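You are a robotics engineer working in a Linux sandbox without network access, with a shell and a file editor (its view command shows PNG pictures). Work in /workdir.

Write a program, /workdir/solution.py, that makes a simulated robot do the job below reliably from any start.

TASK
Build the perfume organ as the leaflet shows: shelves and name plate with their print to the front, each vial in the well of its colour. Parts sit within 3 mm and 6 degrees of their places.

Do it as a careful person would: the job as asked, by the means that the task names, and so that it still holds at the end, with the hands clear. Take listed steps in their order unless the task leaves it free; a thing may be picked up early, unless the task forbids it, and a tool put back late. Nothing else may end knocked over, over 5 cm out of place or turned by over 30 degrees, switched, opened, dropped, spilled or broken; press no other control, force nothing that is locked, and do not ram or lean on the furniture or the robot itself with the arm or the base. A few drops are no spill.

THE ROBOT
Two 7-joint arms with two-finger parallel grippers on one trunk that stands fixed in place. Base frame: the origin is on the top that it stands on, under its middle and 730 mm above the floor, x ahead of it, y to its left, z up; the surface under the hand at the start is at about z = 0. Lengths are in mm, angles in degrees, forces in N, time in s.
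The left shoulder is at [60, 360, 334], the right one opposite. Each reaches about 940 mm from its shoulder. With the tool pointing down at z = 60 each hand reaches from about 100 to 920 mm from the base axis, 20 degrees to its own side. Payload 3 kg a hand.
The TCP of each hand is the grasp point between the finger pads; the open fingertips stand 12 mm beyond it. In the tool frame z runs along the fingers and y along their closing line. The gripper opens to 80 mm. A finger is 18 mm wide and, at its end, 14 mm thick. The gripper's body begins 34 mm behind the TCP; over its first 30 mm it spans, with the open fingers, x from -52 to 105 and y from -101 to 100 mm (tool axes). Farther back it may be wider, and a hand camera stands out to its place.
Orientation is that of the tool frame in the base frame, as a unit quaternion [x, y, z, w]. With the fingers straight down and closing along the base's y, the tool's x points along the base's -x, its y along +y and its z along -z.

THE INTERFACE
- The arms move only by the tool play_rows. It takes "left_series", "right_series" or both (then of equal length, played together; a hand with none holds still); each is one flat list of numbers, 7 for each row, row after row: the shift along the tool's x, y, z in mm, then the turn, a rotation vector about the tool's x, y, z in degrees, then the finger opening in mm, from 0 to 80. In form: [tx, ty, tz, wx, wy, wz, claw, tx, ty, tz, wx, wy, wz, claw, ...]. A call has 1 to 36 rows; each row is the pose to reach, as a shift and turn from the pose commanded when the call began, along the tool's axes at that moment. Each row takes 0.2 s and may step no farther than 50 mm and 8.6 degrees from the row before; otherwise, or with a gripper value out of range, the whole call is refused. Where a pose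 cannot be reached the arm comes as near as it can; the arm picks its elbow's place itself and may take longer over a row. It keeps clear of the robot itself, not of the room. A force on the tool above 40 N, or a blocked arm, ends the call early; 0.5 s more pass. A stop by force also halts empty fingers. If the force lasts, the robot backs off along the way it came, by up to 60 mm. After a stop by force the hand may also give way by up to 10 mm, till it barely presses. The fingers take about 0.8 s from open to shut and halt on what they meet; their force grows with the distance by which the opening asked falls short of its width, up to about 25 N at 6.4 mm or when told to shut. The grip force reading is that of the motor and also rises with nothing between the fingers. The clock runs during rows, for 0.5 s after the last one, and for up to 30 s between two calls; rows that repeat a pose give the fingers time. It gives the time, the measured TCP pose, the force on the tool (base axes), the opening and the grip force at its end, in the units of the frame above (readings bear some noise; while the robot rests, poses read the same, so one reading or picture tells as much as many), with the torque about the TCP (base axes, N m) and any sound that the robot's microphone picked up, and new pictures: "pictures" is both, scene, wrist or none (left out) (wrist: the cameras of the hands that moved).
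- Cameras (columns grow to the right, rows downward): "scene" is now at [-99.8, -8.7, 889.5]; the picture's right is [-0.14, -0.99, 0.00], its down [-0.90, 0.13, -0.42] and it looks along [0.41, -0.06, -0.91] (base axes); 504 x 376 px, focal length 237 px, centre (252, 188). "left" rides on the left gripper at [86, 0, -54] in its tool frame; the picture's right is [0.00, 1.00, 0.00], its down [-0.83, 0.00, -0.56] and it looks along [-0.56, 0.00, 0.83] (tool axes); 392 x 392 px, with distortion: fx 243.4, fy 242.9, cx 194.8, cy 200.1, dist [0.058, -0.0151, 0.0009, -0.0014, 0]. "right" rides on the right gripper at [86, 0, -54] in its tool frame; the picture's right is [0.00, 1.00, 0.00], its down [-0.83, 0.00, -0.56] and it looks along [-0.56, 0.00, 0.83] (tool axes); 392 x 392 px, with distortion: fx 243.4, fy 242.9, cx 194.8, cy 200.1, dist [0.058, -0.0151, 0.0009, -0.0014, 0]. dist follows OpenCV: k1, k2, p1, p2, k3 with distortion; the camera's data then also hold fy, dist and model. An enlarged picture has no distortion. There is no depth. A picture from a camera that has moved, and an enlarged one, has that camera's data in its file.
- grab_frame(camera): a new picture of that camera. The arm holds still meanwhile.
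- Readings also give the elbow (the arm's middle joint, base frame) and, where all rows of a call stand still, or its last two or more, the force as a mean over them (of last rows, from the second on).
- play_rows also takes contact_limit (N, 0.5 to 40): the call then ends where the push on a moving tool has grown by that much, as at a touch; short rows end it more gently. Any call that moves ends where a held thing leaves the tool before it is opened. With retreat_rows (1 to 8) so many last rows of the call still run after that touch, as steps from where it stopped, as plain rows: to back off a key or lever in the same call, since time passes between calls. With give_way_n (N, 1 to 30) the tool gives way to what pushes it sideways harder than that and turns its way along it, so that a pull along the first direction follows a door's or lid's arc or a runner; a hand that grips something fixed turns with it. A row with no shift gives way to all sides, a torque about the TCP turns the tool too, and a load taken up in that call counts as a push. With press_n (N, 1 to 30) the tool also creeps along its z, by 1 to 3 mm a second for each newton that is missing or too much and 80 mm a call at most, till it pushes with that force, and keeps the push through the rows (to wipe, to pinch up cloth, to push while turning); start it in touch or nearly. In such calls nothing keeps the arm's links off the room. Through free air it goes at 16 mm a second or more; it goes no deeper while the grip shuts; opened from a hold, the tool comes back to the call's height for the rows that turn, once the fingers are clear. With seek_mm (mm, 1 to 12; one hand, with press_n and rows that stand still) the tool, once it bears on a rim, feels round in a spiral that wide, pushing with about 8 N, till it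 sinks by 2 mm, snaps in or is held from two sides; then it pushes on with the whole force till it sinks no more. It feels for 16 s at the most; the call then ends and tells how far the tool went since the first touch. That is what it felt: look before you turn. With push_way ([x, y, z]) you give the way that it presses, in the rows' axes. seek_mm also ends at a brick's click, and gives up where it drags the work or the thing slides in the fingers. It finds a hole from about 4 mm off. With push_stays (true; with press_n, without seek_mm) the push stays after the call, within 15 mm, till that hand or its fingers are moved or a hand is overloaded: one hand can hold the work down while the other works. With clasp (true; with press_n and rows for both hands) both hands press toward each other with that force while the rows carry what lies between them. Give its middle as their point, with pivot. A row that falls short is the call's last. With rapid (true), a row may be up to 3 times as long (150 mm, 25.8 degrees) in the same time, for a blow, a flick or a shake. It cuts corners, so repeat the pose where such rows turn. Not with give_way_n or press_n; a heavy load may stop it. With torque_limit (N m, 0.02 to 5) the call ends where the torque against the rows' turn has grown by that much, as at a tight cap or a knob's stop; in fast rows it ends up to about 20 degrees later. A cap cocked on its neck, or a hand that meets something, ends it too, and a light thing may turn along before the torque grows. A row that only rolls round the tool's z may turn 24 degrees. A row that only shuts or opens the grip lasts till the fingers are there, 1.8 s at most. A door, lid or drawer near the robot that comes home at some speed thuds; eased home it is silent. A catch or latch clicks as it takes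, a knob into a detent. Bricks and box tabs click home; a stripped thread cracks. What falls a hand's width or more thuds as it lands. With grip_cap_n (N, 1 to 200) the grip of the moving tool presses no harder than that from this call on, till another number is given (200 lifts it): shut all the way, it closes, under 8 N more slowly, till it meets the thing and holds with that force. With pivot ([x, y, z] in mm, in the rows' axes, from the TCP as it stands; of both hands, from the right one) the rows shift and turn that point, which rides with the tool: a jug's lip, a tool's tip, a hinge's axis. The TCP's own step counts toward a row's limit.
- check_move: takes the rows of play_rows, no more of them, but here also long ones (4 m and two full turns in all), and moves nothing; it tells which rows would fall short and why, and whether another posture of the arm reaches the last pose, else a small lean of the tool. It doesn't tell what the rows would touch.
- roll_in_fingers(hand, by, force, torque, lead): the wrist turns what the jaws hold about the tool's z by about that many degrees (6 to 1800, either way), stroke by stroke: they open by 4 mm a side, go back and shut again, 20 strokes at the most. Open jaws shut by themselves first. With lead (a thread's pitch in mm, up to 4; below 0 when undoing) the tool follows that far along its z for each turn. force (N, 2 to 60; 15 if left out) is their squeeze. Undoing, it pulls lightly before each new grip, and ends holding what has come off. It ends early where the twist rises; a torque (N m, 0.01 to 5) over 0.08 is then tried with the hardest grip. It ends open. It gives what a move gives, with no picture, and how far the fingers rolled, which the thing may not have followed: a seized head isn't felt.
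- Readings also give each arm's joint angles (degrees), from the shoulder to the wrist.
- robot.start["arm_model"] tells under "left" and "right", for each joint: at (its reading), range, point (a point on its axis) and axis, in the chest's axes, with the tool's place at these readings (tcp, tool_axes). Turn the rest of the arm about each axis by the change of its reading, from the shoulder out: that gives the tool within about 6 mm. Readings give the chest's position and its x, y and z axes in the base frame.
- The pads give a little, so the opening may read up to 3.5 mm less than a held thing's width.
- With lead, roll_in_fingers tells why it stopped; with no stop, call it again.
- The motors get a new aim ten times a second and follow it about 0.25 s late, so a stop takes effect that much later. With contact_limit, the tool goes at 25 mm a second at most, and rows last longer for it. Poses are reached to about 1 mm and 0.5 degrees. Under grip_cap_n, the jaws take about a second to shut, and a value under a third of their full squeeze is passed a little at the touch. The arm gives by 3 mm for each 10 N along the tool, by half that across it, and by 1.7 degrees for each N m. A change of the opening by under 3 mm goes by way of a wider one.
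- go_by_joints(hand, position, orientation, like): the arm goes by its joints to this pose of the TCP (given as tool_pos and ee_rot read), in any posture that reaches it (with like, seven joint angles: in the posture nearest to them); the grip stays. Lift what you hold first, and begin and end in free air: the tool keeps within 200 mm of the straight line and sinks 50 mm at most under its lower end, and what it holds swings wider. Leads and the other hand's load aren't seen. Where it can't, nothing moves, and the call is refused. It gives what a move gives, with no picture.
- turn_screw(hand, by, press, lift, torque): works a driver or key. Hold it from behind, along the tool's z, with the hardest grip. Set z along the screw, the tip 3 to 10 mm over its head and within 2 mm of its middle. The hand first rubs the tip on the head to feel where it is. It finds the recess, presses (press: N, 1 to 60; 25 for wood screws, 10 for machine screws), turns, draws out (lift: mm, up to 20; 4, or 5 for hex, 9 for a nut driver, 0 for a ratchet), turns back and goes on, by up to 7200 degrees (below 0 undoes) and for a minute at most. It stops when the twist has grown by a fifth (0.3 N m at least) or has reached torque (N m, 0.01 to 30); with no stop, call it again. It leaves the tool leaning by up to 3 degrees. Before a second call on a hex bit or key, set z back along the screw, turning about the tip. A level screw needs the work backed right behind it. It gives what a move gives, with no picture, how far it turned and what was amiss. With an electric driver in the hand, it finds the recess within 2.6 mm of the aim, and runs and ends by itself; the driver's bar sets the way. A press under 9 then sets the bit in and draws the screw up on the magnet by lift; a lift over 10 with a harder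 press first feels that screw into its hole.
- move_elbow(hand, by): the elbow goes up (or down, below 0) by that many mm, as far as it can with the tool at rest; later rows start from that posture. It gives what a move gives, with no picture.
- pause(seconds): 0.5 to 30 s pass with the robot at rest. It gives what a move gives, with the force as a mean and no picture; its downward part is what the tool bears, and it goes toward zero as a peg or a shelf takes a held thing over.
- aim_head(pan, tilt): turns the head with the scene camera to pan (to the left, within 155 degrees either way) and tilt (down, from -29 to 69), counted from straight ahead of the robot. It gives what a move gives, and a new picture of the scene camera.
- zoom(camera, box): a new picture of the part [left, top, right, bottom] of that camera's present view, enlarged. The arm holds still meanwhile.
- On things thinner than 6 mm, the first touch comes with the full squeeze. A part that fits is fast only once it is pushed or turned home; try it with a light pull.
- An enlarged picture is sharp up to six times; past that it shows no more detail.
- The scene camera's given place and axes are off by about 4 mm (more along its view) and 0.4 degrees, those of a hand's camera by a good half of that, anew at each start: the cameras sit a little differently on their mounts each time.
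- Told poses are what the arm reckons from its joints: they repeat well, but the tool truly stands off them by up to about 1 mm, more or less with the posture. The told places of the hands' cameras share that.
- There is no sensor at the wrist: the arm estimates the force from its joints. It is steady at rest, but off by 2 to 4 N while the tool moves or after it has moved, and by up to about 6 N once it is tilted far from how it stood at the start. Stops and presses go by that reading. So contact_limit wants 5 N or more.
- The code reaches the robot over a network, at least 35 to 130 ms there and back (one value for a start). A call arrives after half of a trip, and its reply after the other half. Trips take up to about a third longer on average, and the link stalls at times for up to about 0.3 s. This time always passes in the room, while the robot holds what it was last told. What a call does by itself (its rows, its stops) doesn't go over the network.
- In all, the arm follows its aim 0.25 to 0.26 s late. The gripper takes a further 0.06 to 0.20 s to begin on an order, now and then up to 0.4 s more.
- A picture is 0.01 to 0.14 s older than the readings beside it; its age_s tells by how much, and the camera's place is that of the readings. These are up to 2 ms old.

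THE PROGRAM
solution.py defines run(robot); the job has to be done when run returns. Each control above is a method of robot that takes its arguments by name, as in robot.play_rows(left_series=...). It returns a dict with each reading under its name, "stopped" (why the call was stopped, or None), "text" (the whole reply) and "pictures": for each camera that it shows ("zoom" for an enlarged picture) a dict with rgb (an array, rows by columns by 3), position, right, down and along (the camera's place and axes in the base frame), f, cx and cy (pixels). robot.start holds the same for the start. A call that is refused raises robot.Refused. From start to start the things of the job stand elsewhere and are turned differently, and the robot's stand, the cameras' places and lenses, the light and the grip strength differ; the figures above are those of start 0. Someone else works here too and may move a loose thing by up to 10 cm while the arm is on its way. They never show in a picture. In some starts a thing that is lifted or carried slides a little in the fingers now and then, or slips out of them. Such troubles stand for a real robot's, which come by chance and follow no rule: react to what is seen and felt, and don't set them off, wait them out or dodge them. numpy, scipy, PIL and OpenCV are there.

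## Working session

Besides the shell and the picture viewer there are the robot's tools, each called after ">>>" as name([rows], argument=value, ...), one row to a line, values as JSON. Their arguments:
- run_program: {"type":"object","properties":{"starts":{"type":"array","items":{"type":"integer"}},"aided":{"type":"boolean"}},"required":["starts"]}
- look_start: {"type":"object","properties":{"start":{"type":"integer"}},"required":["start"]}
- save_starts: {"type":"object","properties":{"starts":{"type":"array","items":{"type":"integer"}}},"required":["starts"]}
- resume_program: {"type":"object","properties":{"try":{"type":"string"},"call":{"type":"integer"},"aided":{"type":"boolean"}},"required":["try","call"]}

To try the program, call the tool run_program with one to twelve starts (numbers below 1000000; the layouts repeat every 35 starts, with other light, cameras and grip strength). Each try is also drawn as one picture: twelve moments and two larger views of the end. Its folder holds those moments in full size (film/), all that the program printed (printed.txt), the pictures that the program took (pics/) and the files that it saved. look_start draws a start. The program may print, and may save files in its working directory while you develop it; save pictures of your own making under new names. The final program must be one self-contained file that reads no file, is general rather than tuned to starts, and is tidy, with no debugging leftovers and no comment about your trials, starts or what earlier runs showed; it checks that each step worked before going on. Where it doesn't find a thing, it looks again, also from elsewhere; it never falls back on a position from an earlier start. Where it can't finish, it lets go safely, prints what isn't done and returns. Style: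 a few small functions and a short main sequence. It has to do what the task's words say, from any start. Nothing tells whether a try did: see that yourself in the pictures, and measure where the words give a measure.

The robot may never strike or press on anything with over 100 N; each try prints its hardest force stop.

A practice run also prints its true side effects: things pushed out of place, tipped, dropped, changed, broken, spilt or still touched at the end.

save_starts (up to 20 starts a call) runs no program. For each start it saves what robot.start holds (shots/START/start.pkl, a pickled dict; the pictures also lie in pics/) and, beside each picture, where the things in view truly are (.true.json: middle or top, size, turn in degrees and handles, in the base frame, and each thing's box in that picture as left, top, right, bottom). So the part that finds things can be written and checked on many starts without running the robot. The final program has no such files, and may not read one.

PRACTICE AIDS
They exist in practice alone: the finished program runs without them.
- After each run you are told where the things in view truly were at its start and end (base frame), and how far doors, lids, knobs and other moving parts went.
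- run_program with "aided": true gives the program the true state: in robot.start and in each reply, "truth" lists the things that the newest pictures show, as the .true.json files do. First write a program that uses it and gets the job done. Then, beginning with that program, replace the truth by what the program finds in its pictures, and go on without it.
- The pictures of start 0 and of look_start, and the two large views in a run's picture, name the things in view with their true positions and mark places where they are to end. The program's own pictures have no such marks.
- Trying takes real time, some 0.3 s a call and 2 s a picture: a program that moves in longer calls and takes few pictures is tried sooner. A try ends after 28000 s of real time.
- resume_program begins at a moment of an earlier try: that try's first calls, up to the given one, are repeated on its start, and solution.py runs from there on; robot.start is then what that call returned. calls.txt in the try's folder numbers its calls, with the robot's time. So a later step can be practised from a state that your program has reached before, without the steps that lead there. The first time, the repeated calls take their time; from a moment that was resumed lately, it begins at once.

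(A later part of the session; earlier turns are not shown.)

```bash
cd /workdir && cat src/c_fit.py src/d_search.py
```

```text
# ---------------------------------------------------------------- fitting a solid to the edges in pictures

def sample(image, pixels):
    at = (pixels - 0.5).astype(np.float32).reshape(len(pixels), -1, 2)
    return cv2.remap(image, at, None, cv2.INTER_LINEAR, borderMode=cv2.BORDER_REPLICATE).reshape(*pixels.shape[:-1], -1)


class View:
    """A picture without distortion and the pose of its camera (x right, y down, z along)."""

    def __init__(self, picture):
        self.rgb = picture["rgb"].astype(np.float32)
        self.f, self.centre = picture["f"], np.array([picture["cx"], picture["cy"]])
        self.size = np.array(self.rgb.shape[1::-1])
        self.pose = shift(*picture["position"])
        self.pose[:3, :3] = Rotation.from_matrix(np.array([picture[k] for k in ("right", "down", "along")]).T).as_matrix()

    @property
    def eye(self):
        return self.pose[:3, 3]

    def pixels(self, points):
        p = (points - self.eye) @ self.pose[:3, :3]
        return self.f * p[..., :2] / np.maximum(p[..., 2:], 1.0) + self.centre

    def shows(self, pixels, margin=3):
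        return ((pixels > margin) & (pixels < self.size - margin)).all(-1)


class Camera:
    def __init__(self, robot, name, picture):
        self.robot, self.name, self.whole, self.correction = robot, name, View(picture), np.eye(4)

    def enlarge(self, pose, points, margin=14):
        """A new picture of the part of the view that holds the points, the camera being at about that pose."""
        self.whole.pose, size = pose, self.whole.size
        pixels = np.clip(self.whole.pixels(points), 0, size)
        half = size * np.clip(((np.ptp(pixels, axis=0) / 2 + margin) / size).max(), 1 / 12, 0.5)
        middle = np.clip((pixels.min(0) + pixels.max(0)) / 2, half, size - half)
        reply = self.robot.zoom(camera=self.name, box=[float(v) for v in (*(middle - half), *(middle + half))])
        view = View(reply["pictures"]["zoom"])
        view.pose = view.pose @ self.correction
        return view


def spread(shifts, turns):
    """The covariance of a pose whose shifts and turns are in doubt by that much."""
    return np.diag(np.r_[np.ones(3) * shifts, np.ones(3) * turns] ** 2)


def in_sight(points, eye, solids):
    """Which points no solid (shape, pose) hides from the eye."""
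    rays = points[:, None] + unit(eye - points)[:, None] * np.r_[1.2, 2.5:20:2.5, 20:220:4.0][:, None]
    seen = np.ones(len(points), bool)
    for shape, pose in solids:
        local = carry(inv(pose), rays)
        near = ((local > shape.corners.min(0)) & (local < shape.corners.max(0))).all(-1)
        near &= norm(rays - points[:, None]) < norm(eye - points)[:, None] - 25
        seen[np.nonzero(near)[0][shape.distance(local[near]) < -0.05]] = False
    return seen


def telling_edges(shape, pose, view, solids):
    """The solid's edge samples that show in the view on their own: their places on it, pixels and directions."""
    outline = shape.outline(carry(inv(pose), view.eye))
    points = carry(pose, outline[:, :3])
    keep = view.shows(view.pixels(points))
    keep[keep] = in_sight(points[keep], view.eye, [(shape, pose), *solids])
    outline, points = outline[keep], points[keep]
    at = view.pixels(points)
    along = unit(view.pixels(points + 0.1 * outline[:, 3:] @ pose[:3, :3].T) - at)
    lengthwise, across = (np.abs(((at - at[:, None]) * way[:, None]).sum(2)) for way in (along, along[:, ::-1] * [1, -1]))
    near = (lengthwise < 2.7 * view.f / norm(points - view.eye)[:, None]) & (norm(points - points[:, None]) > 4)
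    crowded = (near & (across > 0.8) & (across < 3.5) & (np.abs(along @ along.T) > 0.98)).any(1)
    keep = ~crowded & (points[:, 2] > min(TRAY_TOP + 0.5, carry(pose, shape.corners)[:, 2].max() - 3))
    return outline[keep, :3], at[keep], along[keep]


class Scan:
    """The contrast across each edge sample of a solid, and how the samples move with its pose."""

    def __init__(self, shape, pose, view, solids, reach_mm):
        self.local, self.at, along = telling_edges(shape, pose, view, solids)
        self.view, self.across = view, along[:, ::-1] * [1, -1]
        self.scale = view.f / norm(carry(pose, shape.middle) - view.eye)
        self.reach = int(np.clip(reach_mm * self.scale, 5, 90))
        about = shift(*shape.middle)
        self.slopes = np.array([self.moved(pose @ about @ step(1e-2 * e) @ inv(about)) for e in np.eye(6)]).T * 1e2
        if len(self.at):
            offsets = np.arange(-self.reach, self.reach + 1)[:, None, None] * self.across[:, None, None]
            strip = sample(view.rgb, self.at[:, None, None] + offsets + np.arange(-2, 3)[:, None] * along[:, None, None])
            self.change = norm(gaussian_filter1d(strip.mean(2), 1.0, axis=1, order=1))
            self.contrast = self.change / (self.change + 1.5 + 0.03 * gaussian_filter1d(strip.mean((2, 3)), 2.0, axis=1))

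    def moved(self, pose):
        return ((self.view.pixels(carry(pose, self.local)) - self.at) * self.across).sum(1)

    def agreement(self, sixes, blur):
        """The summed contrast under the samples for each of many small steps of the pose."""
        spread = gaussian_filter1d(maximum_filter1d(self.contrast, 2 * int(blur) + 1, axis=1), max(blur, 0.5), axis=1)
        index = np.clip(np.rint(sixes @ self.slopes.T).astype(int) + self.reach, 0, 2 * self.reach)
        return spread[np.arange(len(spread)), index].sum(1)

    def nearest_edges(self):
        """Offset (px) and contrast of the best edge close to each sample."""
        c, rows = self.change, np.arange(len(self.change))
        peak = (c[:, 1:-1] >= c[:, :-2]) & (c[:, 1:-1] > c[:, 2:])
        offsets = np.arange(1 - self.reach, self.reach)
        k = np.argmax(peak * self.contrast[:, 1:-1] / (1 + (offsets / 3.0) ** 2), 1) + 1
        a, b, d = c[rows, k - 1], c[rows, k], c[rows, k + 1]
        return k - self.reach + 0.5 * (a - d) / np.minimum(a - 2 * b + d, -1e-6), self.contrast[rows, k] * peak[rows, k - 1]


def fit(shape, guess, views, doubt, solids=()):
    """The pose near the guess at which the solid's edges lie on those in the views, and the share of them that do.
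    doubt is the covariance of the guess, in the solid's axes about its middle."""
    about = shift(*shape.middle)
    rng = np.random.default_rng(0)
    sigma = np.sqrt(np.diag(doubt))
    reach = 2.5 * (sigma[:3].max() + np.radians(sigma[3:].max()) * norm(shape.corners - shape.middle).max())
    scans = [s for s in (Scan(shape, guess, v, solids, reach) for v in views) if len(s.at)]
    if sum(len(s.at) for s in scans) < 12:
        return guess, 0.0
    trust = np.linalg.inv(doubt)
    six, cloud = np.zeros(6), doubt * 1.5
    for _ in range(7):
        sixes = np.vstack([six, rng.multivariate_normal(six, cloud, 1500)])
        blurs = [0.25 * np.sqrt(np.mean((s.slopes @ cloud * s.slopes).sum(1))) for s in scans]
        score = sum(s.agreement(sixes, b) for s, b in zip(scans, blurs)) - 0.5 * (sixes @ trust * sixes).sum(1)
        best = sixes[np.argsort(-score)[:40]]
        six, cloud = best[:10].mean(0), np.cov(best.T) + cloud * 0.02
    for tolerance in (2.5, 1.5, 1.0):
        pose = guess @ about @ step(six) @ inv(about)
        scans = [s for s in (Scan(shape, pose, v, solids, 0) for v in views) if len(s.at)]
        if not scans:
            return guess, 0.0
        slopes = np.vstack([s.slopes for s in scans])
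        offsets, contrast = np.hstack([s.nearest_edges() for s in scans])
        change = np.zeros(6)
        for _ in range(8):
            miss = offsets - slopes @ change
            weight = contrast ** 2 / (1 + (miss / tolerance) ** 2) ** 2
            change = np.linalg.solve(slopes.T * weight @ slopes + trust, slopes.T * weight @ offsets - trust @ six)
        six = six + change
    close = np.abs(miss) < 1.0 + 0.25 * np.mean([s.scale for s in scans])
    return guess @ about @ step(six) @ inv(about), float(np.mean(close & (contrast > 0.3)))


# ---------------------------------------------------------------- searching the table for a part

FAR, NEAR, WIDE = 660, 20, 540


def to_lab(rgb):
    return cv2.cvtColor(np.clip(rgb / 255, 0, 1).astype(np.float32), cv2.COLOR_RGB2Lab)


def tint(lab):
    """Colours in a space where shade changes the first number alone."""
    light = lab[..., :1] + 16
    return np.concatenate([30 * np.log(light), 70 * lab[..., 1:] / light], -1)


class Plan(View):
    """Pictures of the table from one place, redrawn at 1 mm a pixel as if the camera looked straight down."""

    def __init__(self, views):
        x, y, z = views[0].eye
        super().__init__(dict(rgb=np.full((FAR - NEAR, 2 * WIDE, 3), 170.0), position=(x, y, z), right=(0, -1, 0),
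                              down=(-1, 0, 0), along=(0, 0, -1), f=z, cx=WIDE - y, cy=FAR - x))
        rows, columns = np.indices(self.rgb.shape[:2]) + 0.5
        table = np.dstack([FAR - rows, WIDE - columns, 0 * rows])
        for view in views:
            pixels = view.pixels(table)
            shown = view.shows(pixels, 1)
            rgb = sample(view.rgb, pixels)[shown]
            grey = rgb[(np.ptp(rgb, axis=1) < 0.2 * rgb.max(1)) & (rgb.sum(1) > np.percentile(rgb.sum(1), 40))]
            self.rgb[shown] = rgb * 170 / np.median(grey, axis=0)
        self.grid = table[30::3, 40:-40:3].reshape(-1, 3)
        self.tints = tint(to_lab(cv2.GaussianBlur(self.rgb, (0, 0), 1.0)))
        slopes = cv2.Sobel(self.tints, -1, 1, 0) + 1j * cv2.Sobel(self.tints, -1, 0, 1)
        twice = (slopes ** 2).sum(2)
        twice /= np.abs(twice) + 50
        self.grain = cv2.GaussianBlur(np.dstack([twice.real, twice.imag]).astype(np.float32), (0, 0), 1.5)

    def bare(self, points):
        """Whether the grey table shows at all these points."""
        pixels = self.pixels(points * [1, 1, 0])
        off = np.abs(sample(self.tints, pixels) - tint(np.array([70.0, 0, 0]))).max(1) > 7
        return self.shows(pixels).all() and off.mean() < 0.04

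    def colour_match(self, spots, pose, moves):
        """How well the spots that face the camera have their colours (0 to 1), for each shift of the pose."""
        points, normals = carry(pose, spots[:, :3]) + moves[:, None], spots[:, 3:6] @ pose[:3, :3].T
        facing = np.clip(4 * unit(self.eye - points[:, 0]) @ normals.T - 0.4, 0, 1)
        expected = tint(spots[:, 6:]) - np.outer(1 - np.clip(normals[:, 2], 0, 1), [10, 0, 0])
        miss = ((sample(self.tints, self.pixels(points)) - expected) ** 2).sum(2)
        return (facing / (1 + miss / 80)).sum(1) / (facing.sum(1) + 1e-6)

    def edge_match(self, edges, pose, moves):
        """How well level edges lie along the picture's edges (-1 to 1), for each shift of the pose."""
        x, y, _ = (edges[:, 3:] @ pose[:3, :3].T).T
        grain = sample(self.grain, self.pixels(carry(pose, edges[:, :3]) + moves[:, None]))
        return (grain * np.c_[x * x - y * y, -2 * x * y]).sum(2).mean(1)

    def guesses(self, shape, rest):
        """Scores and likely poses of a solid that lies in the resting pose, somewhere and somehow turned."""
        on_top = lambda rows: in_sight(carry(rest, rows[:, :3]) + [0, 0, 5], np.array([0, 0, 3000.0]), [(shape, rest)])
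        edges = shape.edges[(np.abs(shape.edges[:, 3:] @ rest[2, :3]) < 0.5) & on_top(shape.edges)]
        edges, spots = edges[np.linspace(0, len(edges) - 1, 48).astype(int)], shape.spots[on_top(shape.spots)]
        anchor = spots[[np.argmax(spots[:, :3] @ rest[2, :3] + 1000 * spots[:, 3:6] @ rest[2, :3])]]
        rest = shift(*-carry(rest, anchor[0, :3])[:2]) @ rest
        match = np.hstack([self.colour_match(anchor, rest, some) for some in np.array_split(self.grid, 4)])
        moves = self.grid[np.argsort(-match)[:np.clip((match > 0.55).sum(), 200, 12000)]]
        for yaw in range(0, 360, 3) if len(shape.boxes) or rest[2, 2] < 0.9 else [-90]:
            pose = turn(z=yaw) @ rest
            colour = self.colour_match(spots, pose, moves)
            keep = np.argsort(-colour)[:len(moves) // 3]
            score = colour[keep] + self.edge_match(edges, pose, moves[keep])
            yield from ((score[k], shift(*moves[keep[k]]) @ pose) for k in np.argsort(-score)[:40])

    def judge(self, shape, guess, doubt, solids):
        """The fitted pose and its merit, which is 0 unless both its edges and its colours show."""
        pose, share = fit(shape, guess, [self], doubt, solids)
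        spots = spots_in_sight(shape, pose, self, solids)
        colour = self.colour_match(spots, pose, np.zeros((1, 3)))[0] if len(spots) else 0
        return (share + colour + hue_match(shape, pose, [self], solids)) * (share > 0.5 and colour > 0.35), pose

    def locate(self, shape, rests, doubt, solids):
        """The pose of a solid that is not where the other solids are, or None."""
        tried = []
        for _, guess in sorted((g for rest in rests for g in self.guesses(shape, rest)), key=lambda g: -g[0])[:1500]:
            inside = carry(guess, shape.blocks.mean(2))
            if len(tried) < 8 and all(norm(between(guess, other)) > 10 for other in tried) \
                    and all(other.distance(carry(inv(pose), inside)).min() > 1 for other, pose in solids):
                tried.append(guess)
        merit, pose = max((self.judge(shape, g, doubt, solids) for g in tried), key=lambda j: j[0], default=(0, None))
        return pose if merit else None


def spots_in_sight(shape, pose, view, solids):
    points, normals = carry(pose, shape.spots[:, :3]), shape.spots[:, 3:6] @ pose[:3, :3].T
    facing = (unit(view.eye - points) * normals).sum(1) > 0.2
    return shape.spots[facing & view.shows(view.pixels(points))
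                       & in_sight(points + 6 * unit(view.eye - points), view.eye, [(shape, pose), *solids])]


def hue_match(shape, pose, views, solids):
    """How far the hues differ from spot to spot as they should; glare and a colour cast do not change its sign."""
    matches = []
    for view in views:
        spots = spots_in_sight(shape, pose, view, solids)
        if len(spots):
            pixels = view.pixels(carry(pose, spots[:, :3]))[:, None] + [[0, 0], [1, 0], [-1, 0], [0, 1], [0, -1]]
            seen, meant = (v[:, 1:] - v[:, 1:].mean(0) for v in (tint(to_lab(sample(view.rgb, pixels)).mean(1)), tint(spots[:, 6:])))
            matches.append((seen * meant).sum() / ((meant ** 2).sum() + 2000))
    return np.mean(matches or [0])
```

```bash
cd /workdir && cat src/e_arm.py src/f_parts.py
```

```text
# ---------------------------------------------------------------- the arms

class Trouble(Exception):
    """A step did not go as planned."""


@lru_cache(maxsize=None)
def hand_shape(gap):
    """The hand in the tool's frame, with its fingers, body, motor, camera and wrist."""
    g = gap / 2
    finger = [(-9, 9, g, g + 14.5, -6, 12), (-10, 10, g + 5, g + 20, -14, -6), (-10.5, 10.5, g + 5, g + 26, -34, -14)]
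    other = [(x0, x1, -y1, -y0, z0, z1) for x0, x1, y0, y1, z0, z1 in finger]
    return Shape(boxes=finger + other + [(-19, 19, -95, 95, -45, -34), (-22, 22, -101, 101, -110, -45),
                                         (-52, -22, -17, 17, -82, -45), (72, 108, -22, 22, -84, -48),
                                         (22, 80, -12, 12, -105, -65)], rods=[(0, 0, 46, -300, -95)])


def pad_shape(gap):
    """Those edges of the two finger pads that show sharply in the hand's camera."""
    edges = [((8.9, 1, 9.3), (8.9, 8.5, 9.3)), ((8.9, 9.5, 8.3), (8.9, 9.5, -5.8)), ((8.9, 8.5, -5.8), (8.9, 0, -5.8)),
             ((8.9, 0, -5.8), (-8.9, 0, -5.8)), ((-8.9, 0, -5.8), (-8.9, 7.5, -5.8))]
    return Shape(boxes=[(-8.8, 8.8, y, y + 9, -5.7, 9) for y in (-gap / 2 - 9, gap / 2)],
                 edges=[line(*(np.array(e) + [0, gap / 2, 0]) * [1, s, 1], 0.6) for e in edges for s in (-1, 1)])


class Chain:
    """The joints of an arm, to tell beforehand how freely it reaches a pose."""

    def __init__(self, start, name):
        model = start["arm_model"][name]
        self.at = np.radians(model["at"])
        self.low, self.high = np.radians(model["range"]).T
        self.points, self.axes = np.add(model["point"], start["chest position"]), unit(np.array(model["axis"]))
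        self.tool = shift(*np.add(model["tcp"], start["chest position"]))
        self.tool[:3, :3] = np.transpose(model["tool_axes"])

    def forward(self, joints):
        """The tool's pose and how it moves with each joint."""
        links = [np.eye(4)]
        for point, spin in zip(self.points, Rotation.from_rotvec(self.axes * (joints - self.at)[:, None]).as_matrix()):
            link = shift(*(point - spin @ point))
            link[:3, :3] = spin
            links.append(links[-1] @ link)
        pose, links = links[-1] @ self.tool, np.array(links[:-1])
        points, axes = (np.einsum("kij,kj->ki", links[:, :3, :3], v) for v in (self.points, self.axes))
        return pose, np.vstack([np.cross(axes, pose[:3, 3] - points - links[:, :3, 3]).T / 300, axes.T])

    def solve(self, goal, joints, rounds):
        """The joints for the goal, and how far (degrees) they stay from their limits; below zero if out of reach."""
        for k in range(rounds):
            pose, slopes = self.forward(joints)
            miss = np.r_[(goal - pose)[:3, 3] / 300, Rotation.from_matrix(goal[:3, :3] @ pose[:3, :3].T).as_rotvec()]
            back = slopes.T @ np.linalg.inv(slopes @ slopes.T + 1e-4 * np.eye(6))
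            urge = 0.02 / np.maximum(self.high - joints, 0.05) ** 2 - 0.02 / np.maximum(joints - self.low, 0.05) ** 2
            urge = np.clip(urge + joints * [0, 0, 0.1, 0, 0.2, 0, 0], -0.2, 0.2) * (k < rounds - 3)
            change = back @ miss - urge + back @ slopes @ urge
            joints = np.clip(joints + change / max(1, 2 * np.abs(change).max()), self.low, self.high)
        margin = np.degrees(np.minimum(joints - self.low, self.high - joints).min())
        return joints, margin if norm(miss) < 0.005 else -300 * norm(miss)

    def ease_at(self, goal):
        """The joints' margin at the goal and on the way up from it."""
        x, y, _ = goal[:3, 3] - self.points[0]
        seeds = [np.r_[np.arctan2(y, x) * self.axes[0, 2], np.radians([10, 0, 130, 0, 40, roll])] for roll in (-150, 60)]
        joints, ease = max((self.solve(goal, seed, 24) for seed in seeds), key=lambda found: found[1])
        return min(ease, self.solve(shift(z=85) @ goal, joints, 12)[1]) if ease > 0 else ease

    def ease_along(self, poses, joints):
        least = np.inf
        for pose in poses:
            joints, margin = self.solve(pose, joints, 6)
            least = min(least, margin)
        return least

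    def arc(self, a, b, laps):
        """Poses from a to b round the shoulder, with the tool turning by so many laps more than it has to."""
        (ra, wa), (rb, wb) = ((np.hypot(x, y), np.arctan2(y, x)) for x, y, _ in (p[:3, 3] - self.points[0] for p in (a, b)))
        yaw = wrap(heading(b) - heading(a)) + 360 * laps
        lean = between(a, turn(z=-yaw) @ b)[3:]
        n = int(max(np.hypot(np.hypot(ra - rb, max(ra, rb) * (wa - wb)), (a - b)[2, 3]) / 45, (abs(yaw) + norm(lean)) / 8)) + 1
        poses = []
        for t in np.arange(1, n + 1) / n:
            r, w, ahead, _, z = np.r_[ra, wa, a[:3, 3]] * (1 - t) + np.r_[rb, wb, b[:3, 3]] * t
            x, y = self.points[0, :2] + [r * np.cos(w), r * np.sin(w)]
            poses.append(turn(z=yaw * t) @ a @ turn(*lean * t))
            poses[-1][:3, 3] = min(x, max(ahead, 450)), y, z
        return poses


class Arm:
    def __init__(self, robot, name):
        self.robot, self.name, self.chain = robot, name, Chain(robot.start, name)
        self.opening, self.load = 80.0, None
        self.read(robot.start)
        self.aim = self.pose
        self.camera = Camera(robot, name, robot.start["pictures"][name])
        self.mount = inv(self.pose) @ self.camera.whole.pose
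        self.shoulder = self.chain.points[0]

    @property
    def rest(self):
        """Where the hand is out of the head camera's way; with a load it stays over the table."""
        outward = np.sign(self.shoulder[1])
        if not self.load:
            return shift(220, 800 * outward, 420) @ downward(180 + 60 * outward)
        x, y, _ = self.aim[:3, 3] - self.shoulder
        pose = turn(z=-np.degrees(np.arctan2(y, x))) @ self.aim
        pose[:3, 3] = 440, 360 * outward, 230
        return pose

    @property
    def holds(self):
        return bool(self.load) and abs(self.gap - self.load.grip.width) < 3.8

    def read(self, reply):
        self.pose = shift(*reply[self.name + "_tool_pos"])
        self.pose[:3, :3] = Rotation.from_quat(reply[self.name + "_ee_rot"]).as_matrix()
        self.gap, self.force = reply[self.name + "_finger_gap"], np.array(reply[self.name + "_ft_force"])
        self.joints = np.radians(reply[self.name + "_joint angles"])
        if self.load:
            self.load.part.pose = self.pose @ self.load.hold

    def rows(self, poses):
        series, last = [], np.zeros(3)
        for pose in poses:
            six = between(self.aim, pose)
            last = min((six[3:] + 360 * k * unit(six[3:]) for k in (-1, 0, 1)), key=lambda spin: norm(spin - last))
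            series += [*six[:3], *last, self.opening]
        return {self.name + "_series": [float(v) for v in series]}

    def play(self, poses, opening=None, **options):
        """Runs through the poses; returns why it stopped early, if it did."""
        self.opening = self.opening if opening is None else opening
        while poses:
            n = len(list(itertools.takewhile(lambda p: norm(between(self.aim, p)[3:]) < 160, poses[:36])))
            reply = self.robot.play_rows(**self.rows(poses[:n]), **options)
            self.read(reply)
            miss = between(poses[n - 1], self.pose)
            if reply["stopped"] or norm(miss) > 25:
                self.aim = self.pose
                return reply["stopped"] or f"the {self.name} arm falls short"
            self.aim, poses = poses[n - 1] @ step(miss * (0.5 if norm(miss) < 1.5 else 1.0)), poses[n:]
        return None

    def follow(self, poses, **options):
        if why := self.play(poses, **options):
            raise Trouble(why)

    def glide(self, goal, pitch=30.0, **options):
        return self.play(straight(self.aim, goal, pitch, pitch / 4.3) + [goal], **options)

    def grip(self, opening):
        self.play([self.aim] * 2, opening)

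    def reaches(self, poses):
        poses = poses[:-1][::len(poses) // 30 + 1] + poses[-1:]
        return "every row is in reach" in self.robot.check_move(**self.rows(poses))["text"]

    def look(self, points):
        view = self.camera.enlarge(self.pose @ self.mount, points)
        self.pose = view.pose @ inv(self.mount @ self.camera.correction)
        return view

    def calibrate(self):
        """Finds how the camera truly sits on the hand, from where the finger pads show."""
        self.grip(70.0)
        pads = pad_shape(self.gap)
        views = [self.look(carry(self.pose, corners * 1.1)) for corners in np.split(pads.corners, 2)]
        for view in views:
            view.pose = self.pose @ self.mount
        seen, share = fit(pads, self.pose, views, spread(2.5, 0.03))
        if share > 0.4:
            self.camera.correction = inv(seen @ self.mount) @ self.pose @ self.mount


# ---------------------------------------------------------------- the parts, their places and how to hold them

@dataclass(eq=False)
class Grip:
    pose: np.ndarray  # of the tool, in the part's frame
    width: float
    opening: float
    cost: float = 0.0
    corner: np.ndarray = None  # of the part, that enters a slot first; x points out of the part
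    righting: float = 0.0  # the share of a part's tilt that the closing fingers take away

    def stance(self, pose):
        """The part's pose once the fingers have closed on it."""
        roll = np.degrees(np.arctan2(pose[2, 1], pose[2, 2]))
        return pose @ shift(z=SHELF_TOP / 2) @ turn(x=-roll * self.righting) @ shift(z=-SHELF_TOP / 2)

    def upon(self, pose):
        return self.stance(pose) @ self.pose


@dataclass(eq=False)
class Part:
    name: str
    shape: Shape
    place: np.ndarray  # in the base's frame
    grips: list = ()
    rests_on: tuple = ()
    depth: float = 0.0  # how far it sinks into or onto what it rests on before it is let go
    entry: tuple = (0, 0, 0, 0, 0, 0)  # where it is let go, seen from its place
    rests: tuple = (shift(z=8),)  # how it may lie about
    roll: float = 1.5  # how far it may then be tipped about its x
    pose: np.ndarray = None
    done: bool = False
    placed_with: tuple = None  # the arm and the grip

    @property
    def solid(self):
        return self.shape, self.pose

    @property
    def corners(self):
        return carry(self.pose, self.shape.corners)

    @property
    def seat(self):
        """Its place, as the things that it rests on stand now."""
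        seats = [under.pose @ inv(under.place) @ self.place for under in self.rests_on]
        if len(seats) == 1:
            return seats[0]
        a, b = (carry(seat, np.array([x, 0, 0])) for seat, x in zip(seats, (-SIDE_X, SIDE_X)))
        return shift(*(a + b) / 2) @ turn(z=np.degrees(np.arctan2(*(b - a)[1::-1])))

    @property
    def goal(self):
        return self.seat @ step(self.entry)

    @property
    def seated(self):
        miss = between(*(pose @ shift(*self.shape.middle) for pose in (self.seat, self.pose)))
        return norm(miss[:3]) < 3 and norm(miss[3:6 if len(self.shape.boxes) else 5]) < 6


@dataclass(eq=False)
class Load:
    part: Part
    grip: Grip
    hold: np.ndarray  # the part's pose in the tool's frame
    tries: int = 0


def base_grips():
    """The open fingertips on its top."""
    return [Grip(shift(z=BASE_TOP + 14) @ downward(yaw), 80, 80) for yaw in range(0, 360, 45)]


def side_grips():
    return [Grip(shift(0, 33, STEP_Z[0] - 7) @ downward(yaw) @ turn(y=lean), 8, 24, cost + abs(lean) / 8,
                 shift(y=66) @ turn(z=90))
            for yaw, cost in ((90, 0), (-90, 2)) for lean in (0, -20, 20)]


def shelf_grips():
    """With a finger in each of two wells, or else across the shelf."""
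    return [Grip(shift(x, 0, SHELF_TOP + 3) @ downward(yaw), 27.4, 41.5, cost)
            for x in (-28, 28) for yaw, cost in ((-90, 0), (90, 2))] \
        + [Grip(shift(x, 0, SHELF_TOP + 2) @ downward(yaw) @ turn(y=lean), 42, 54, 10 + abs(lean) / 8 + abs(x) / 15, righting=0.6)
           for x in (0, -45, 45, -85, 85) for yaw in (0, 180) for lean in (0, -20, 20, -40, 40)]


def vial_grips():
    return [Grip(shift(z=VIAL_TOP - 5) @ downward(yaw) @ turn(y=lean), 21, 34, abs(lean) / 5 + abs(aside) / 5)
            for lean in (0, 25) for aside in (0, -20, 20) for yaw in (aside - 90, aside + 90)]


def plate_grips():
    """By one end, with the hand leaning out past the vials."""
    return [Grip(end @ shift(-4, 0, PLATE_TOP + 2) @ downward(180) @ turn(y=34), 6, 16, 0, end)
            for end in (turn(z=yaw) @ shift(x=70) for yaw in (0, 180))]


def make_kit():
    """The parts in the leaflet's order. The name plate is let go half in and tipped forward, and slides home."""
    base = Part("base", base_shape(), np.eye(4), base_grips(), rests=(np.eye(4),), done=True)
    sides = [Part(f"{name} side", side_shape(), shift(x, SIDE_Y, SLOT_FLOOR), side_grips(), (base,), 10, rests=(shift(z=4),))
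             for name, x in (("left", -SIDE_X), ("right", SIDE_X))]
    shelves = [Part(f"{colour} shelf", shelf_shape(colour), shift(0, SIDE_Y + y, SLOT_FLOOR + z), shelf_grips(), sides, PEG, roll=10)
               for colour, y, z in zip(LEAFLET, STEP_Y, STEP_Z)]
    vials = [Part(f"{colour} vial", vial_shape(colour), shelf.place @ shift(x, 0, WELL_FLOOR), vial_grips(), (shelf,), 10)
             for shelf, colours in zip(shelves, LEAFLET.values()) for colour, x in zip(colours, WELL_X)]
    plate = Part("name plate", plate_shape(), shift(0, PLATE_Y, PLATE_FLOOR), plate_grips(), (base,), 4,
                 entry=(0, 0.2, 5, 12, 0, 0), rests=(shift(z=4),))
    return [base, *sides, *shelves, *vials, plate]


def joined(parts):
    """One solid of parts that sit at their places."""
    shapes = [(part.shape, part.place[:3, 3]) for part in parts]
    return Shape(np.vstack([s.boxes + at[:, None] for s, at in shapes]),
                 np.vstack([s.rods + [x, y, 0, z, z] for s, (x, y, z) in shapes]),
                 [s.edges + np.pad(at, (0, 3)) for s, at in shapes], [s.spots + np.pad(at, (0, 6)) for s, at in shapes])


def level(pose):
    return shift(*pose[:3, 3]) @ turn(z=heading(pose))
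```

```bash
cd /workdir && cat src/g_bench.py; cat dev/log.py; cat dev/build.py; cat dev/sum.sh
```

```text
# ---------------------------------------------------------------- getting about

TABLE = Shape(boxes=[(-100, 740, -500, 480, -50, 0)]), np.eye(4)
FIXTURES = [(Shape(boxes=[(735, 800, -900, 900, 0, 900)]), np.eye(4)),  # the wall
            (Shape(boxes=[(0, 200, -260, 260, -100, 260)]), shift(x=535) @ turn(y=33)),  # the leaflet
            (Shape(boxes=[(-150, 90, -45, 45, 0, 300)], rods=[(60, y, 95, 0, 420) for y in (-360, 360)]), np.eye(4))]


class Room:
    """Where the parts are, and the arms' ways between them. One arm works while the other waits aside."""

    def __init__(self, robot):
        self.parts = make_kit()
        self.base = self.parts[0]
        self.arms = [Arm(robot, name) for name in ("left", "right")]
        self.busy = None

    def solids(self, *but):
        return [p.solid for p in self.parts if p.pose is not None and p not in but]

    def gap_around(self, arm, tool):
        """The least gap of the hand and its load from everything else."""
        others = self.solids(arm.load and arm.load.part) + FIXTURES + [TABLE]
        least = clearance(hand_shape(arm.opening), tool, others)
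        return min(least, clearance(arm.load.part.shape, tool @ arm.load.hold, others)) if arm.load else least

    def way_to(self, arm, goal, lead=()):
        """The lowest clear way up, over and down to the goal, after the way that leads there; None if there is none."""
        start, refusals = [arm.aim, *lead][-1], 0
        for height in np.arange(0, 251, 25) + min(start[2, 3], goal[2, 3]):
            a, b = (shift(z=max(0, height - p[2, 3])) @ p for p in (start, goal))
            for laps in (0, -1, 1):
                cruise = arm.chain.arc(a, b, laps)
                way = [*lead, *straight(start, a), *cruise, *straight(b, goal), goal]
                if arm.chain.ease_along(way, arm.joints) < 2:
                    continue
                if any(self.gap_around(arm, p) < 12 for p in cruise):
                    break
                if arm.reaches(way):
                    return way
                refusals += 1
            if refusals > 2:
                break
        return None

    def travel(self, arm, goal):
        way = self.way_to(arm, goal)
        if not way:
            raise Trouble(f"the {arm.name} arm finds no way")
        arm.follow(way)

    def call_up(self, arm):
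        if self.busy and arm is not self.busy:
            self.travel(self.busy, self.busy.rest)
        self.busy = arm

    def rate(self, part, pose, options=None):
        """Those options (arm, grip) that suit the part at that pose, and how well."""
        others, rated, gaps = self.solids(part) + FIXTURES + [TABLE], {}, {}
        for arm, grip in itertools.product(self.arms, part.grips) if options is None else options:
            tool = grip.upon(pose)
            if grip not in gaps:
                gaps[grip] = clearance(hand_shape(grip.opening), tool, others, 8)
            crowding = 280 - norm((carry(tool, np.array([0, 0, -220])) - arm.shoulder * [1, -1, 1])[:2])
            if gaps[grip] > 1.5 and crowding < 85 and (ease := arm.chain.ease_at(tool)) > 4:
                rated[arm, grip] = min(ease, 16) + gaps[grip] - grip.cost - max(crowding, 0) / 8 + 3 * (arm is self.busy)
        return rated

    def choose(self, part, here, target):
        """The best of the options rated here that also takes the part to the target, or None."""
        there = self.rate(part, target, here)
        for arm, grip in sorted(there, key=lambda option: -min(here[option], there[option]))[:4]:
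            self.call_up(arm)
            lead = [] if arm.load else self.way_to(arm, grip.upon(part.pose))
            if lead is not None and self.way_to(arm, target @ grip.pose, lead):
                return arm, grip
        return None


# ---------------------------------------------------------------- looking

class Lookout(Room):
    def __init__(self, robot):
        super().__init__(robot)
        self.head = Camera(robot, "scene", robot.aim_head(pan=0, tilt=63)["pictures"]["scene"])
        self.plan = None

    def move_organ(self, before, after):
        for part in self.parts:
            if part.done and part.pose is not None:
                part.pose = level(after) @ inv(level(before)) @ part.pose

    def survey(self):
        """Looks the table over with the head camera. Parts that do not show where they were are searched for;
        those that were in place are only put in doubt."""
        holder = self.busy if self.busy and self.busy.load else None
        self.call_up(None)
        self.busy = holder
        self.plan = Plan([self.head.enlarge(self.head.whole.pose, rectangle(x, y, 0, 160, 250), 0)
                          for x in (180, 480) for y in (-250, 250)])
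        self.find_organ()
        if holder:
            return
        lost = [part for part in self.parts[1:] if not self.still_there(part)]
        for part in lost:
            part.pose, part.done = part.pose if part.done else None, False
        for part in sorted(lost, key=lambda p: -len(p.rests_on) - len(p.shape.rods)):
            if part.pose is None:
                part.pose = self.plan.locate(part.shape, part.rests, spread((3, 3, 1.5), (part.roll, part.roll / 3 + 1, 2)),
                                             self.solids() + FIXTURES)

    def face_labels(self):
        """The vials come packed with their labels facing the same way as the sides."""
        yaw = heading(self.parts[1].pose)
        for part in self.parts:
            if "vial" in part.name and part.pose is not None:
                part.pose = part.pose @ turn(z=yaw - heading(part.pose))

    def find_organ(self):
        built = [part for part in self.parts if part.done]
        organ, before = joined(built), self.base.pose
        doubt = spread((3, 3, 1), (0.3, 0.3, 1.5))
        if before is not None and self.plan.judge(organ, before, doubt, [])[0]:
            return
        after = self.plan.locate(organ, self.base.rests, doubt, FIXTURES)
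        if after is None:
            raise Trouble("the base is not to be seen")
        if before is None:
            self.base.pose = level(after)
        else:
            self.move_organ(before, after)

    def still_there(self, part):
        if part.done and any(other.done and part in other.rests_on for other in self.parts):
            return True
        return part.pose is not None and self.plan.judge(part.shape, part.pose, spread(3, 1), self.solids(part))[0] > 0

    def refit(self, part, views, doubt, arm, guess=None):
        solids = self.solids(part) + [(hand_shape(arm.gap), arm.pose)]
        return fit(part.shape, part.pose if guess is None else guess, views, doubt, solids)

    def inspect(self, arm, part, tool, guesses):
        """Measures the part, which is near one of the guesses, from two places above the tool's pose."""
        self.call_up(arm)
        views = []
        for x, y in ((0, -35), (0, 35), (0, 0), (-35, 0), (35, 0)):
            if len(views) < 2 and (way := self.way_to(arm, shift(z=85) @ tool @ shift(x, y))):
                arm.follow(way)
                views.append(arm.look(part.corners))
        fits = [self.refit(part, views, spread(5, (part.roll / 2 + 1, 2, 3)), arm, guess) for guess in guesses]
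        pose, share = max(fits, key=lambda f: f[1] + hue_match(part.shape, f[0], views, self.solids(part)))
        if share < 0.45:
            part.pose = None
            raise Trouble(f"the {part.name} is not where it was")
        part.pose = pose

    def sight(self, arm, part, view, doubt):
        pose, share = self.refit(part, [view], doubt, arm)
        if share < 0.45:
            raise Trouble(f"the {part.name} is not where it was")
        return pose

    def sight_seat(self, arm, doubt):
        """Looks at what the load is to rest on."""
        unders = arm.load.part.rests_on
        anchor = unders[0] if len(unders) == 1 else self.base
        view = arm.look(anchor.corners)
        anchor.pose = level(anchor.pose)
        pose = self.sight(arm, anchor, view, spread((doubt, doubt, 1), (0.25, 0.25, doubt / 3)))
        self.move_organ(anchor.pose, pose)
        anchor.pose = pose
        for under in unders:
            if under is not anchor:
                under.pose, _ = self.refit(under, [view], spread(0.7, (0.3, 0.3, 0.4)), arm)

    def sight_load(self, arm):
        """Looks how the load lies in the hand."""
        part, axes = arm.load.part, np.kron(np.eye(2), arm.load.hold[:3, :3])
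        view = arm.look(part.corners)
        part.pose = arm.pose @ arm.load.hold
        part.pose = self.sight(arm, part, view, axes.T @ spread((1.5, 0.3, 1.0), (0.3, 1.5, 0.3)) @ axes)
        arm.load.hold = inv(arm.pose) @ part.pose


# ---------------------------------------------------------------- building

class Bench(Lookout):
    def get_ready(self):
        for arm in self.arms:
            self.travel(arm, arm.rest)
            arm.calibrate()

    def make_room(self):
        """Slides the empty base to where the hands have room on all its sides."""
        pose = self.base.pose
        excess = pose[0, 3] - np.clip(pose[0, 3], 305, 425 - 45 * max(0, pose[1, 0]))
        slide = shift(x=-excess - 15 * np.sign(excess))
        if abs(excess) > 10 and (choice := self.choose(self.base, self.rate(self.base, pose), slide @ pose)):
            arm, grip = choice
            arm.opening = grip.opening
            self.travel(arm, shift(z=15) @ pose @ grip.pose)
            arm.glide(shift(z=-10) @ pose @ grip.pose, 2.5, contact_limit=6)
            arm.play([arm.aim] * 8 + straight(arm.aim, slide @ arm.aim, 5), press_n=25)
            arm.glide(shift(z=30) @ arm.aim, 6)
            self.survey()

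    def bare_spots(self, part):
        """Poses in which the part can stand on the bare table, the handiest first."""
        size = np.ptp(part.shape.corners, axis=0)[:2] / 2 + 12
        ground = np.array([[x, y, 0] for x in np.linspace(-size[0], size[0], 15) for y in np.linspace(-size[1], size[1], 7)])
        for x, y in sorted(itertools.product(range(150, 520, 30), range(-400, 401, 40)), key=lambda p: np.hypot(p[0] - 330, p[1])):
            for pose in (shift(x, y) @ turn(z=yaw) for yaw in range(0, 360, 45)):
                if self.plan.bare(carry(pose, ground)) and clearance(part.shape, pose, self.solids(part) + FIXTURES) > 20:
                    yield pose

    def route(self, part):
        """An arm and a grip for the part, and the spot where it changes grips if that one cannot bring it home."""
        here = self.rate(part, part.pose)
        if choice := self.choose(part, here, part.goal):
            return *choice, None
        home = self.rate(part, part.goal)
        for spot in itertools.islice(self.bare_spots(part), 150) if here and home else ():
            handy = sorted(home, key=home.get)[-6:]
            if max(self.rate(part, spot, handy).values(), default=0) > 12 and (choice := self.choose(part, here, spot)):
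                return *choice, spot
        raise Trouble(f"no hand can bring the {part.name} to its place")

    def pick(self, arm, part, grip):
        arm.opening = grip.opening
        self.travel(arm, grip.upon(part.pose) @ shift(z=-45))
        part.pose = self.sight(arm, part, arm.look(part.corners), spread((1, 1, 0.3), 0.3))
        tool = grip.upon(part.pose)
        if why := arm.glide(tool @ shift(z=-14), 10) or arm.glide(tool, 2.5, contact_limit=7):
            raise Trouble(why)
        arm.grip(0.0)
        if abs(arm.gap - grip.width) > 3.8:
            arm.grip(grip.opening)
            raise Trouble(f"the fingers missed the {part.name}")
        arm.load = Load(part, grip, inv(arm.pose) @ grip.stance(part.pose))
        if why := arm.glide(shift(z=30) @ arm.aim, 5):
            raise Trouble(why)

    def release(self, arm):
        load, arm.load = arm.load, None
        arm.grip(load.grip.opening)
        arm.glide(arm.aim @ shift(z=-30), 6)

    def set_down(self, arm, spot):
        self.travel(arm, shift(z=30) @ spot @ inv(arm.load.hold))
        self.sight_load(arm)
        arm.glide(shift(z=-4) @ spot @ inv(arm.load.hold), 2, contact_limit=5)
        self.release(arm)

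    def sink(self, arm, tool, above):
        """Lowers the hand to the tool's pose; where its load meets a rim, it tries a little to the side."""
        for k in range(14):
            aside = shift(*0.5 * np.sqrt(k) * np.array([np.cos(2.4 * k), np.sin(2.4 * k)]))
            arm.glide(shift(z=above) @ aside @ tool, 3)
            arm.glide(shift(z=-1) @ aside @ tool, 1.0, contact_limit=5)
            if not arm.holds:
                raise Trouble(f"the {arm.load.part.name} has slipped")
            if (arm.pose - tool)[2, 3] < 1.5:
                return aside
        raise Trouble(f"the {arm.load.part.name} does not go in")

    def put(self, arm):
        load = arm.load
        part, corner = load.part, load.grip.corner
        load.tries += 1
        self.travel(arm, shift(z=70) @ part.goal @ inv(load.hold))
        self.sight_seat(arm, 4)
        self.sight_load(arm)
        arm.glide(shift(z=part.depth + 14) @ part.goal @ inv(load.hold), 15)
        self.sight_seat(arm, 1)
        if corner is None:
            aside = self.sink(arm, shift(z=part.depth - 5) @ part.goal @ inv(load.hold), 8)
            arm.glide(shift(z=-1.5) @ aside @ part.goal @ inv(load.hold), 1.2, contact_limit=5)
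        else:
            def corner_at(x, z, tilt):
                return shift(z=z) @ part.goal @ corner @ shift(x) @ turn(y=tilt) @ inv(load.hold @ corner)
            aside = self.sink(arm, corner_at(-2.5, part.depth - 4, 3), 7)
            arm.glide(aside @ corner_at(0.8, part.depth - 4, 3), 1.5)
            arm.glide(aside @ corner_at(0.8, part.depth - 4, 0), 1.5)
            arm.glide(aside @ corner_at(0.3, -1.5, 0), 1.0, contact_limit=5)
        part.placed_with = arm, load.grip
        self.release(arm)

    def bring(self, part):
        """Takes the part to its place, by way of a bare spot if need be."""
        for _ in range(4):
            if self.busy and self.busy.load:
                return self.put(self.busy)
            arm, grip, spot = self.route(part)
            guess = part.pose
            twins = [guess @ turn(z=180)] if "shelf" in part.name else []
            self.inspect(arm, part, grip.upon(guess), [guess, *twins])
            if norm(between(guess, part.pose)) < 25:
                self.pick(arm, part, grip)
                if spot is not None:
                    self.set_down(arm, spot)
        raise Trouble(f"the {part.name} cannot be got into a good grip")

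    def install(self, part):
        if part.pose is None:
            raise Trouble(f"the {part.name} is not to be seen")
        if not (part.placed_with and part.seated) or self.busy and self.busy.load:
            self.bring(part)
        arm, grip = part.placed_with
        self.inspect(arm, part, part.goal @ grip.pose, [part.seat, shift(z=part.depth) @ part.goal])
        part.done = part.seated
        if not part.done:
            raise Trouble(f"the {part.name} does not sit right")

    def recover(self):
        """After trouble: forgets a lost load, and sets down one that will not go to its place."""
        arm = self.busy
        if arm and arm.load and not arm.holds:
            arm.load.part.pose, arm.load = None, None
        elif arm and arm.load and arm.load.tries > 1:
            self.let_go(arm)

    def let_go(self, arm):
        part, option = arm.load.part, {(arm, arm.load.grip): 0}
        for spot in self.bare_spots(part):
            if self.choose(part, option, spot):
                return self.set_down(arm, spot)


def run(robot):
    bench = Bench(robot)
    bench.get_ready()
    bench.survey()
    bench.face_labels()
    for attempt in range(12):
        try:
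            if attempt:
                bench.recover()
                bench.survey()
            todo = [part for part in bench.parts if not part.done]
            bench.make_room()
            for part in todo:
                bench.install(part)
            if len(todo) < 2:
                break
        except (Trouble, robot.Refused) as why:
            print(why)
    bench.call_up(None)
    print("not done:", [part.name for part in bench.parts if not part.done])
import pickle,time,builtins,traceback,os
np.set_printoptions(suppress=True,precision=2,linewidth=200)
LOG=open('log.txt','w'); CLOCK=[0,0]
T0=time.time()
def log(*a): builtins.print('%4.0f'%(time.time()-T0),'%4.0f #%d'%tuple(CLOCK),*a,file=LOG,flush=True)
def print(*a): log('PRINT',*a); builtins.print(*a)
def brief(p): return None if p is None else np.r_[p[:3,3],heading(p),np.degrees(np.arccos(np.clip(abs(p[2,2]),0,1)))].round(1)
def draw(view,items,solids,k=1.5):
    im=cv2.resize(np.clip(view.rgb,0,255).astype(np.uint8),None,fx=k,fy=k,interpolation=cv2.INTER_CUBIC)
    for shape,pose in items:
        s=Scan(shape,pose,view,[x for x in solids if x[1] is not pose],0)
        if len(s.at):
            o,c=s.nearest_edges()
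            for p,oo,cc in zip(s.at,o,c):
                cv2.circle(im,tuple(np.rint((p*k-.5)*4).astype(int)),4 if k>1 else 2,(0,255,0) if abs(oo)<1.3 and cc>.3 else (255,0,0),-1,cv2.LINE_AA,2)
    return im
NF=[0,0]
def state(b): return {p.name:(p.pose,p.done,p.placed_with and (p.placed_with[0].name,p.grips.index(p.placed_with[1]))) for p in b.parts}
_refit=Lookout.refit
def refit(self,part,views,doubt,arm,guess=None):
    g=part.pose if guess is None else guess; r=_refit(self,part,views,doubt,arm,guess); NF[0]+=1
    solids=self.solids(part)+[(hand_shape(arm.gap),arm.pose)]
    if views:
        im=np.hstack([draw(v,[(part.shape,r[0])],solids) for v in views]); cv2.putText(im,'%d %s %.2f'%(NF[0],part.name,r[1]),(4,18),0,.6,(255,255,0),2)
        cv2.imwrite('fit%03d.jpg'%NF[0],im[...,::-1])
    pickle.dump(dict(name=part.name,guess=g,views=[dict(v.__dict__,rgb=v.rgb.astype(np.uint8)) for v in views],doubt=doubt,others=[(p.name,p.pose) for p in self.parts if p is not part and p.pose is not None],hand=(arm.gap,arm.pose),result=r),open('fit%03d.pkl'%NF[0],'wb'))
    log('  fit',NF[0],part.name,'%.2f'%r[1],'d',between(g,r[0]),'at',brief(r[0]))
    return r
Lookout.refit=refit
_Plan=Plan.__init__
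def _pi(self,views): self.raw=[dict(v.__dict__,rgb=v.rgb.astype(np.uint8)) for v in views]; _Plan(self,views)
Plan.__init__=_pi
_survey=Lookout.survey
def survey(self):
    before=state(self); NF[1]+=1; log('survey',NF[1])
    try: _survey(self)
    finally:
        if self.plan:
            pickle.dump(dict(views=self.plan.raw,before=before,after=state(self)),open('plan%d.pkl'%NF[1],'wb'))
            cv2.imwrite('plan%d.jpg'%NF[1],draw(self.plan,self.solids(),self.solids(),1)[...,::-1])
            for p in self.parts:
                if p.pose is None or p.pose is not before[p.name][0] or p.done!=before[p.name][1]: log('  NOTE' if NF[1]>1 or p.pose is None else '  seen',p.name,brief(p.pose),p.done)
Lookout.survey=survey
class Spy:
    def __init__(s,r): s._r=r; s.start=r.start; s.Refused=r.Refused
    def __getattr__(s,n):
        f=getattr(s._r,n)
        def call(**k):
            d=f(**k); CLOCK[0]=d.get('clock',CLOCK[0]); CLOCK[1]+=1
            if n=='check_move' and 'every row' not in d['text']: log('  check:',d['text'][:200].replace('\n',' | '))
            if n in('play_rows','go_by_joints'):
                h=k.get('hand') or ('left' if 'left_series' in k else 'right')
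                extra=[l for l in d['text'].split('\n') if not l.startswith(('left_','right_','chest','head','clock','left joints','right joints'))]
                s.last=('   ',h[0],len(k.get(h+'_series',[]))//7,{a:b for a,b in k.items() if 'series' not in a} or '',d[h+'_tool_pos'],'gap',d[h+'_finger_gap'],'F',d[h+'_ft_force'],' | '.join(extra).replace('the force on the tool changed by as much as was asked; the commanded pose now lies on the row\'s line, as far along as the tool got','touch')[:330])
            return d
        return call
for _n in('pick','put','install','route','set_down','let_go'):
    def _w(f,n):
        def g(self,*a,**k):
            log(n,*[x.name for x in a if hasattr(x,'name')])
            if n=='install': pickle.dump(dict(parts=state(self),busy=self.busy and self.busy.name,arms=[(x.camera.correction,x.opening) for x in self.arms]),open('state%d.pkl'%CLOCK[1],'wb'))
            r=f(self,*a,**k)
            if n=='route': log('  ->',r[0].name,between(np.eye(4),r[1].pose@turn(x=180)),'' if r[2] is None else ('NOTE spot',brief(r[2])))
            if n=='install': log('  sits',between(a[0].seat,a[0].pose))
            return r
        return g
    if hasattr(Bench,_n): setattr(Bench,_n,_w(getattr(Bench,_n),_n))
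_play=Arm.play
def play(self,poses,*a,**k):
    r=_play(self,poses,*a,**k); log(*self.robot.last,'err',(self.pose-poses[-1])[:3,3].round(1)); return r
Arm.play=play
_run=run
def run(robot):
    try: _run(Spy(robot))
    except Exception: log('TROUBLE',traceback.format_exc()); raise
import sys,glob
s=''.join(open(f).read() for f in sorted(glob.glob('/workdir/src/*.py')))
for f in sys.argv[1:]: s+='\n\n'+open('/workdir/dev/'+f).read()
open('/workdir/solution.py','w').write(s)
compile(s,'solution.py','exec'); print(len(s.split('\n')),'lines')
# short summary of a run's log
grep -v "END" /workdir/runs/$1/log.txt | awk '/install|TROUBLE|survey|NOTE/ {print} /fit [0-9]+/ {for(i=1;i<=NF;i++) if($i=="d"&&$(i-1)<0.6) print} /stopped|thud|click/ && !/touch/ {print} /contact_limit.: 5/ {n++; if(n==4) print "   pecks", $0} /put /{n=0}' | cut -c1-${2:-170}
```

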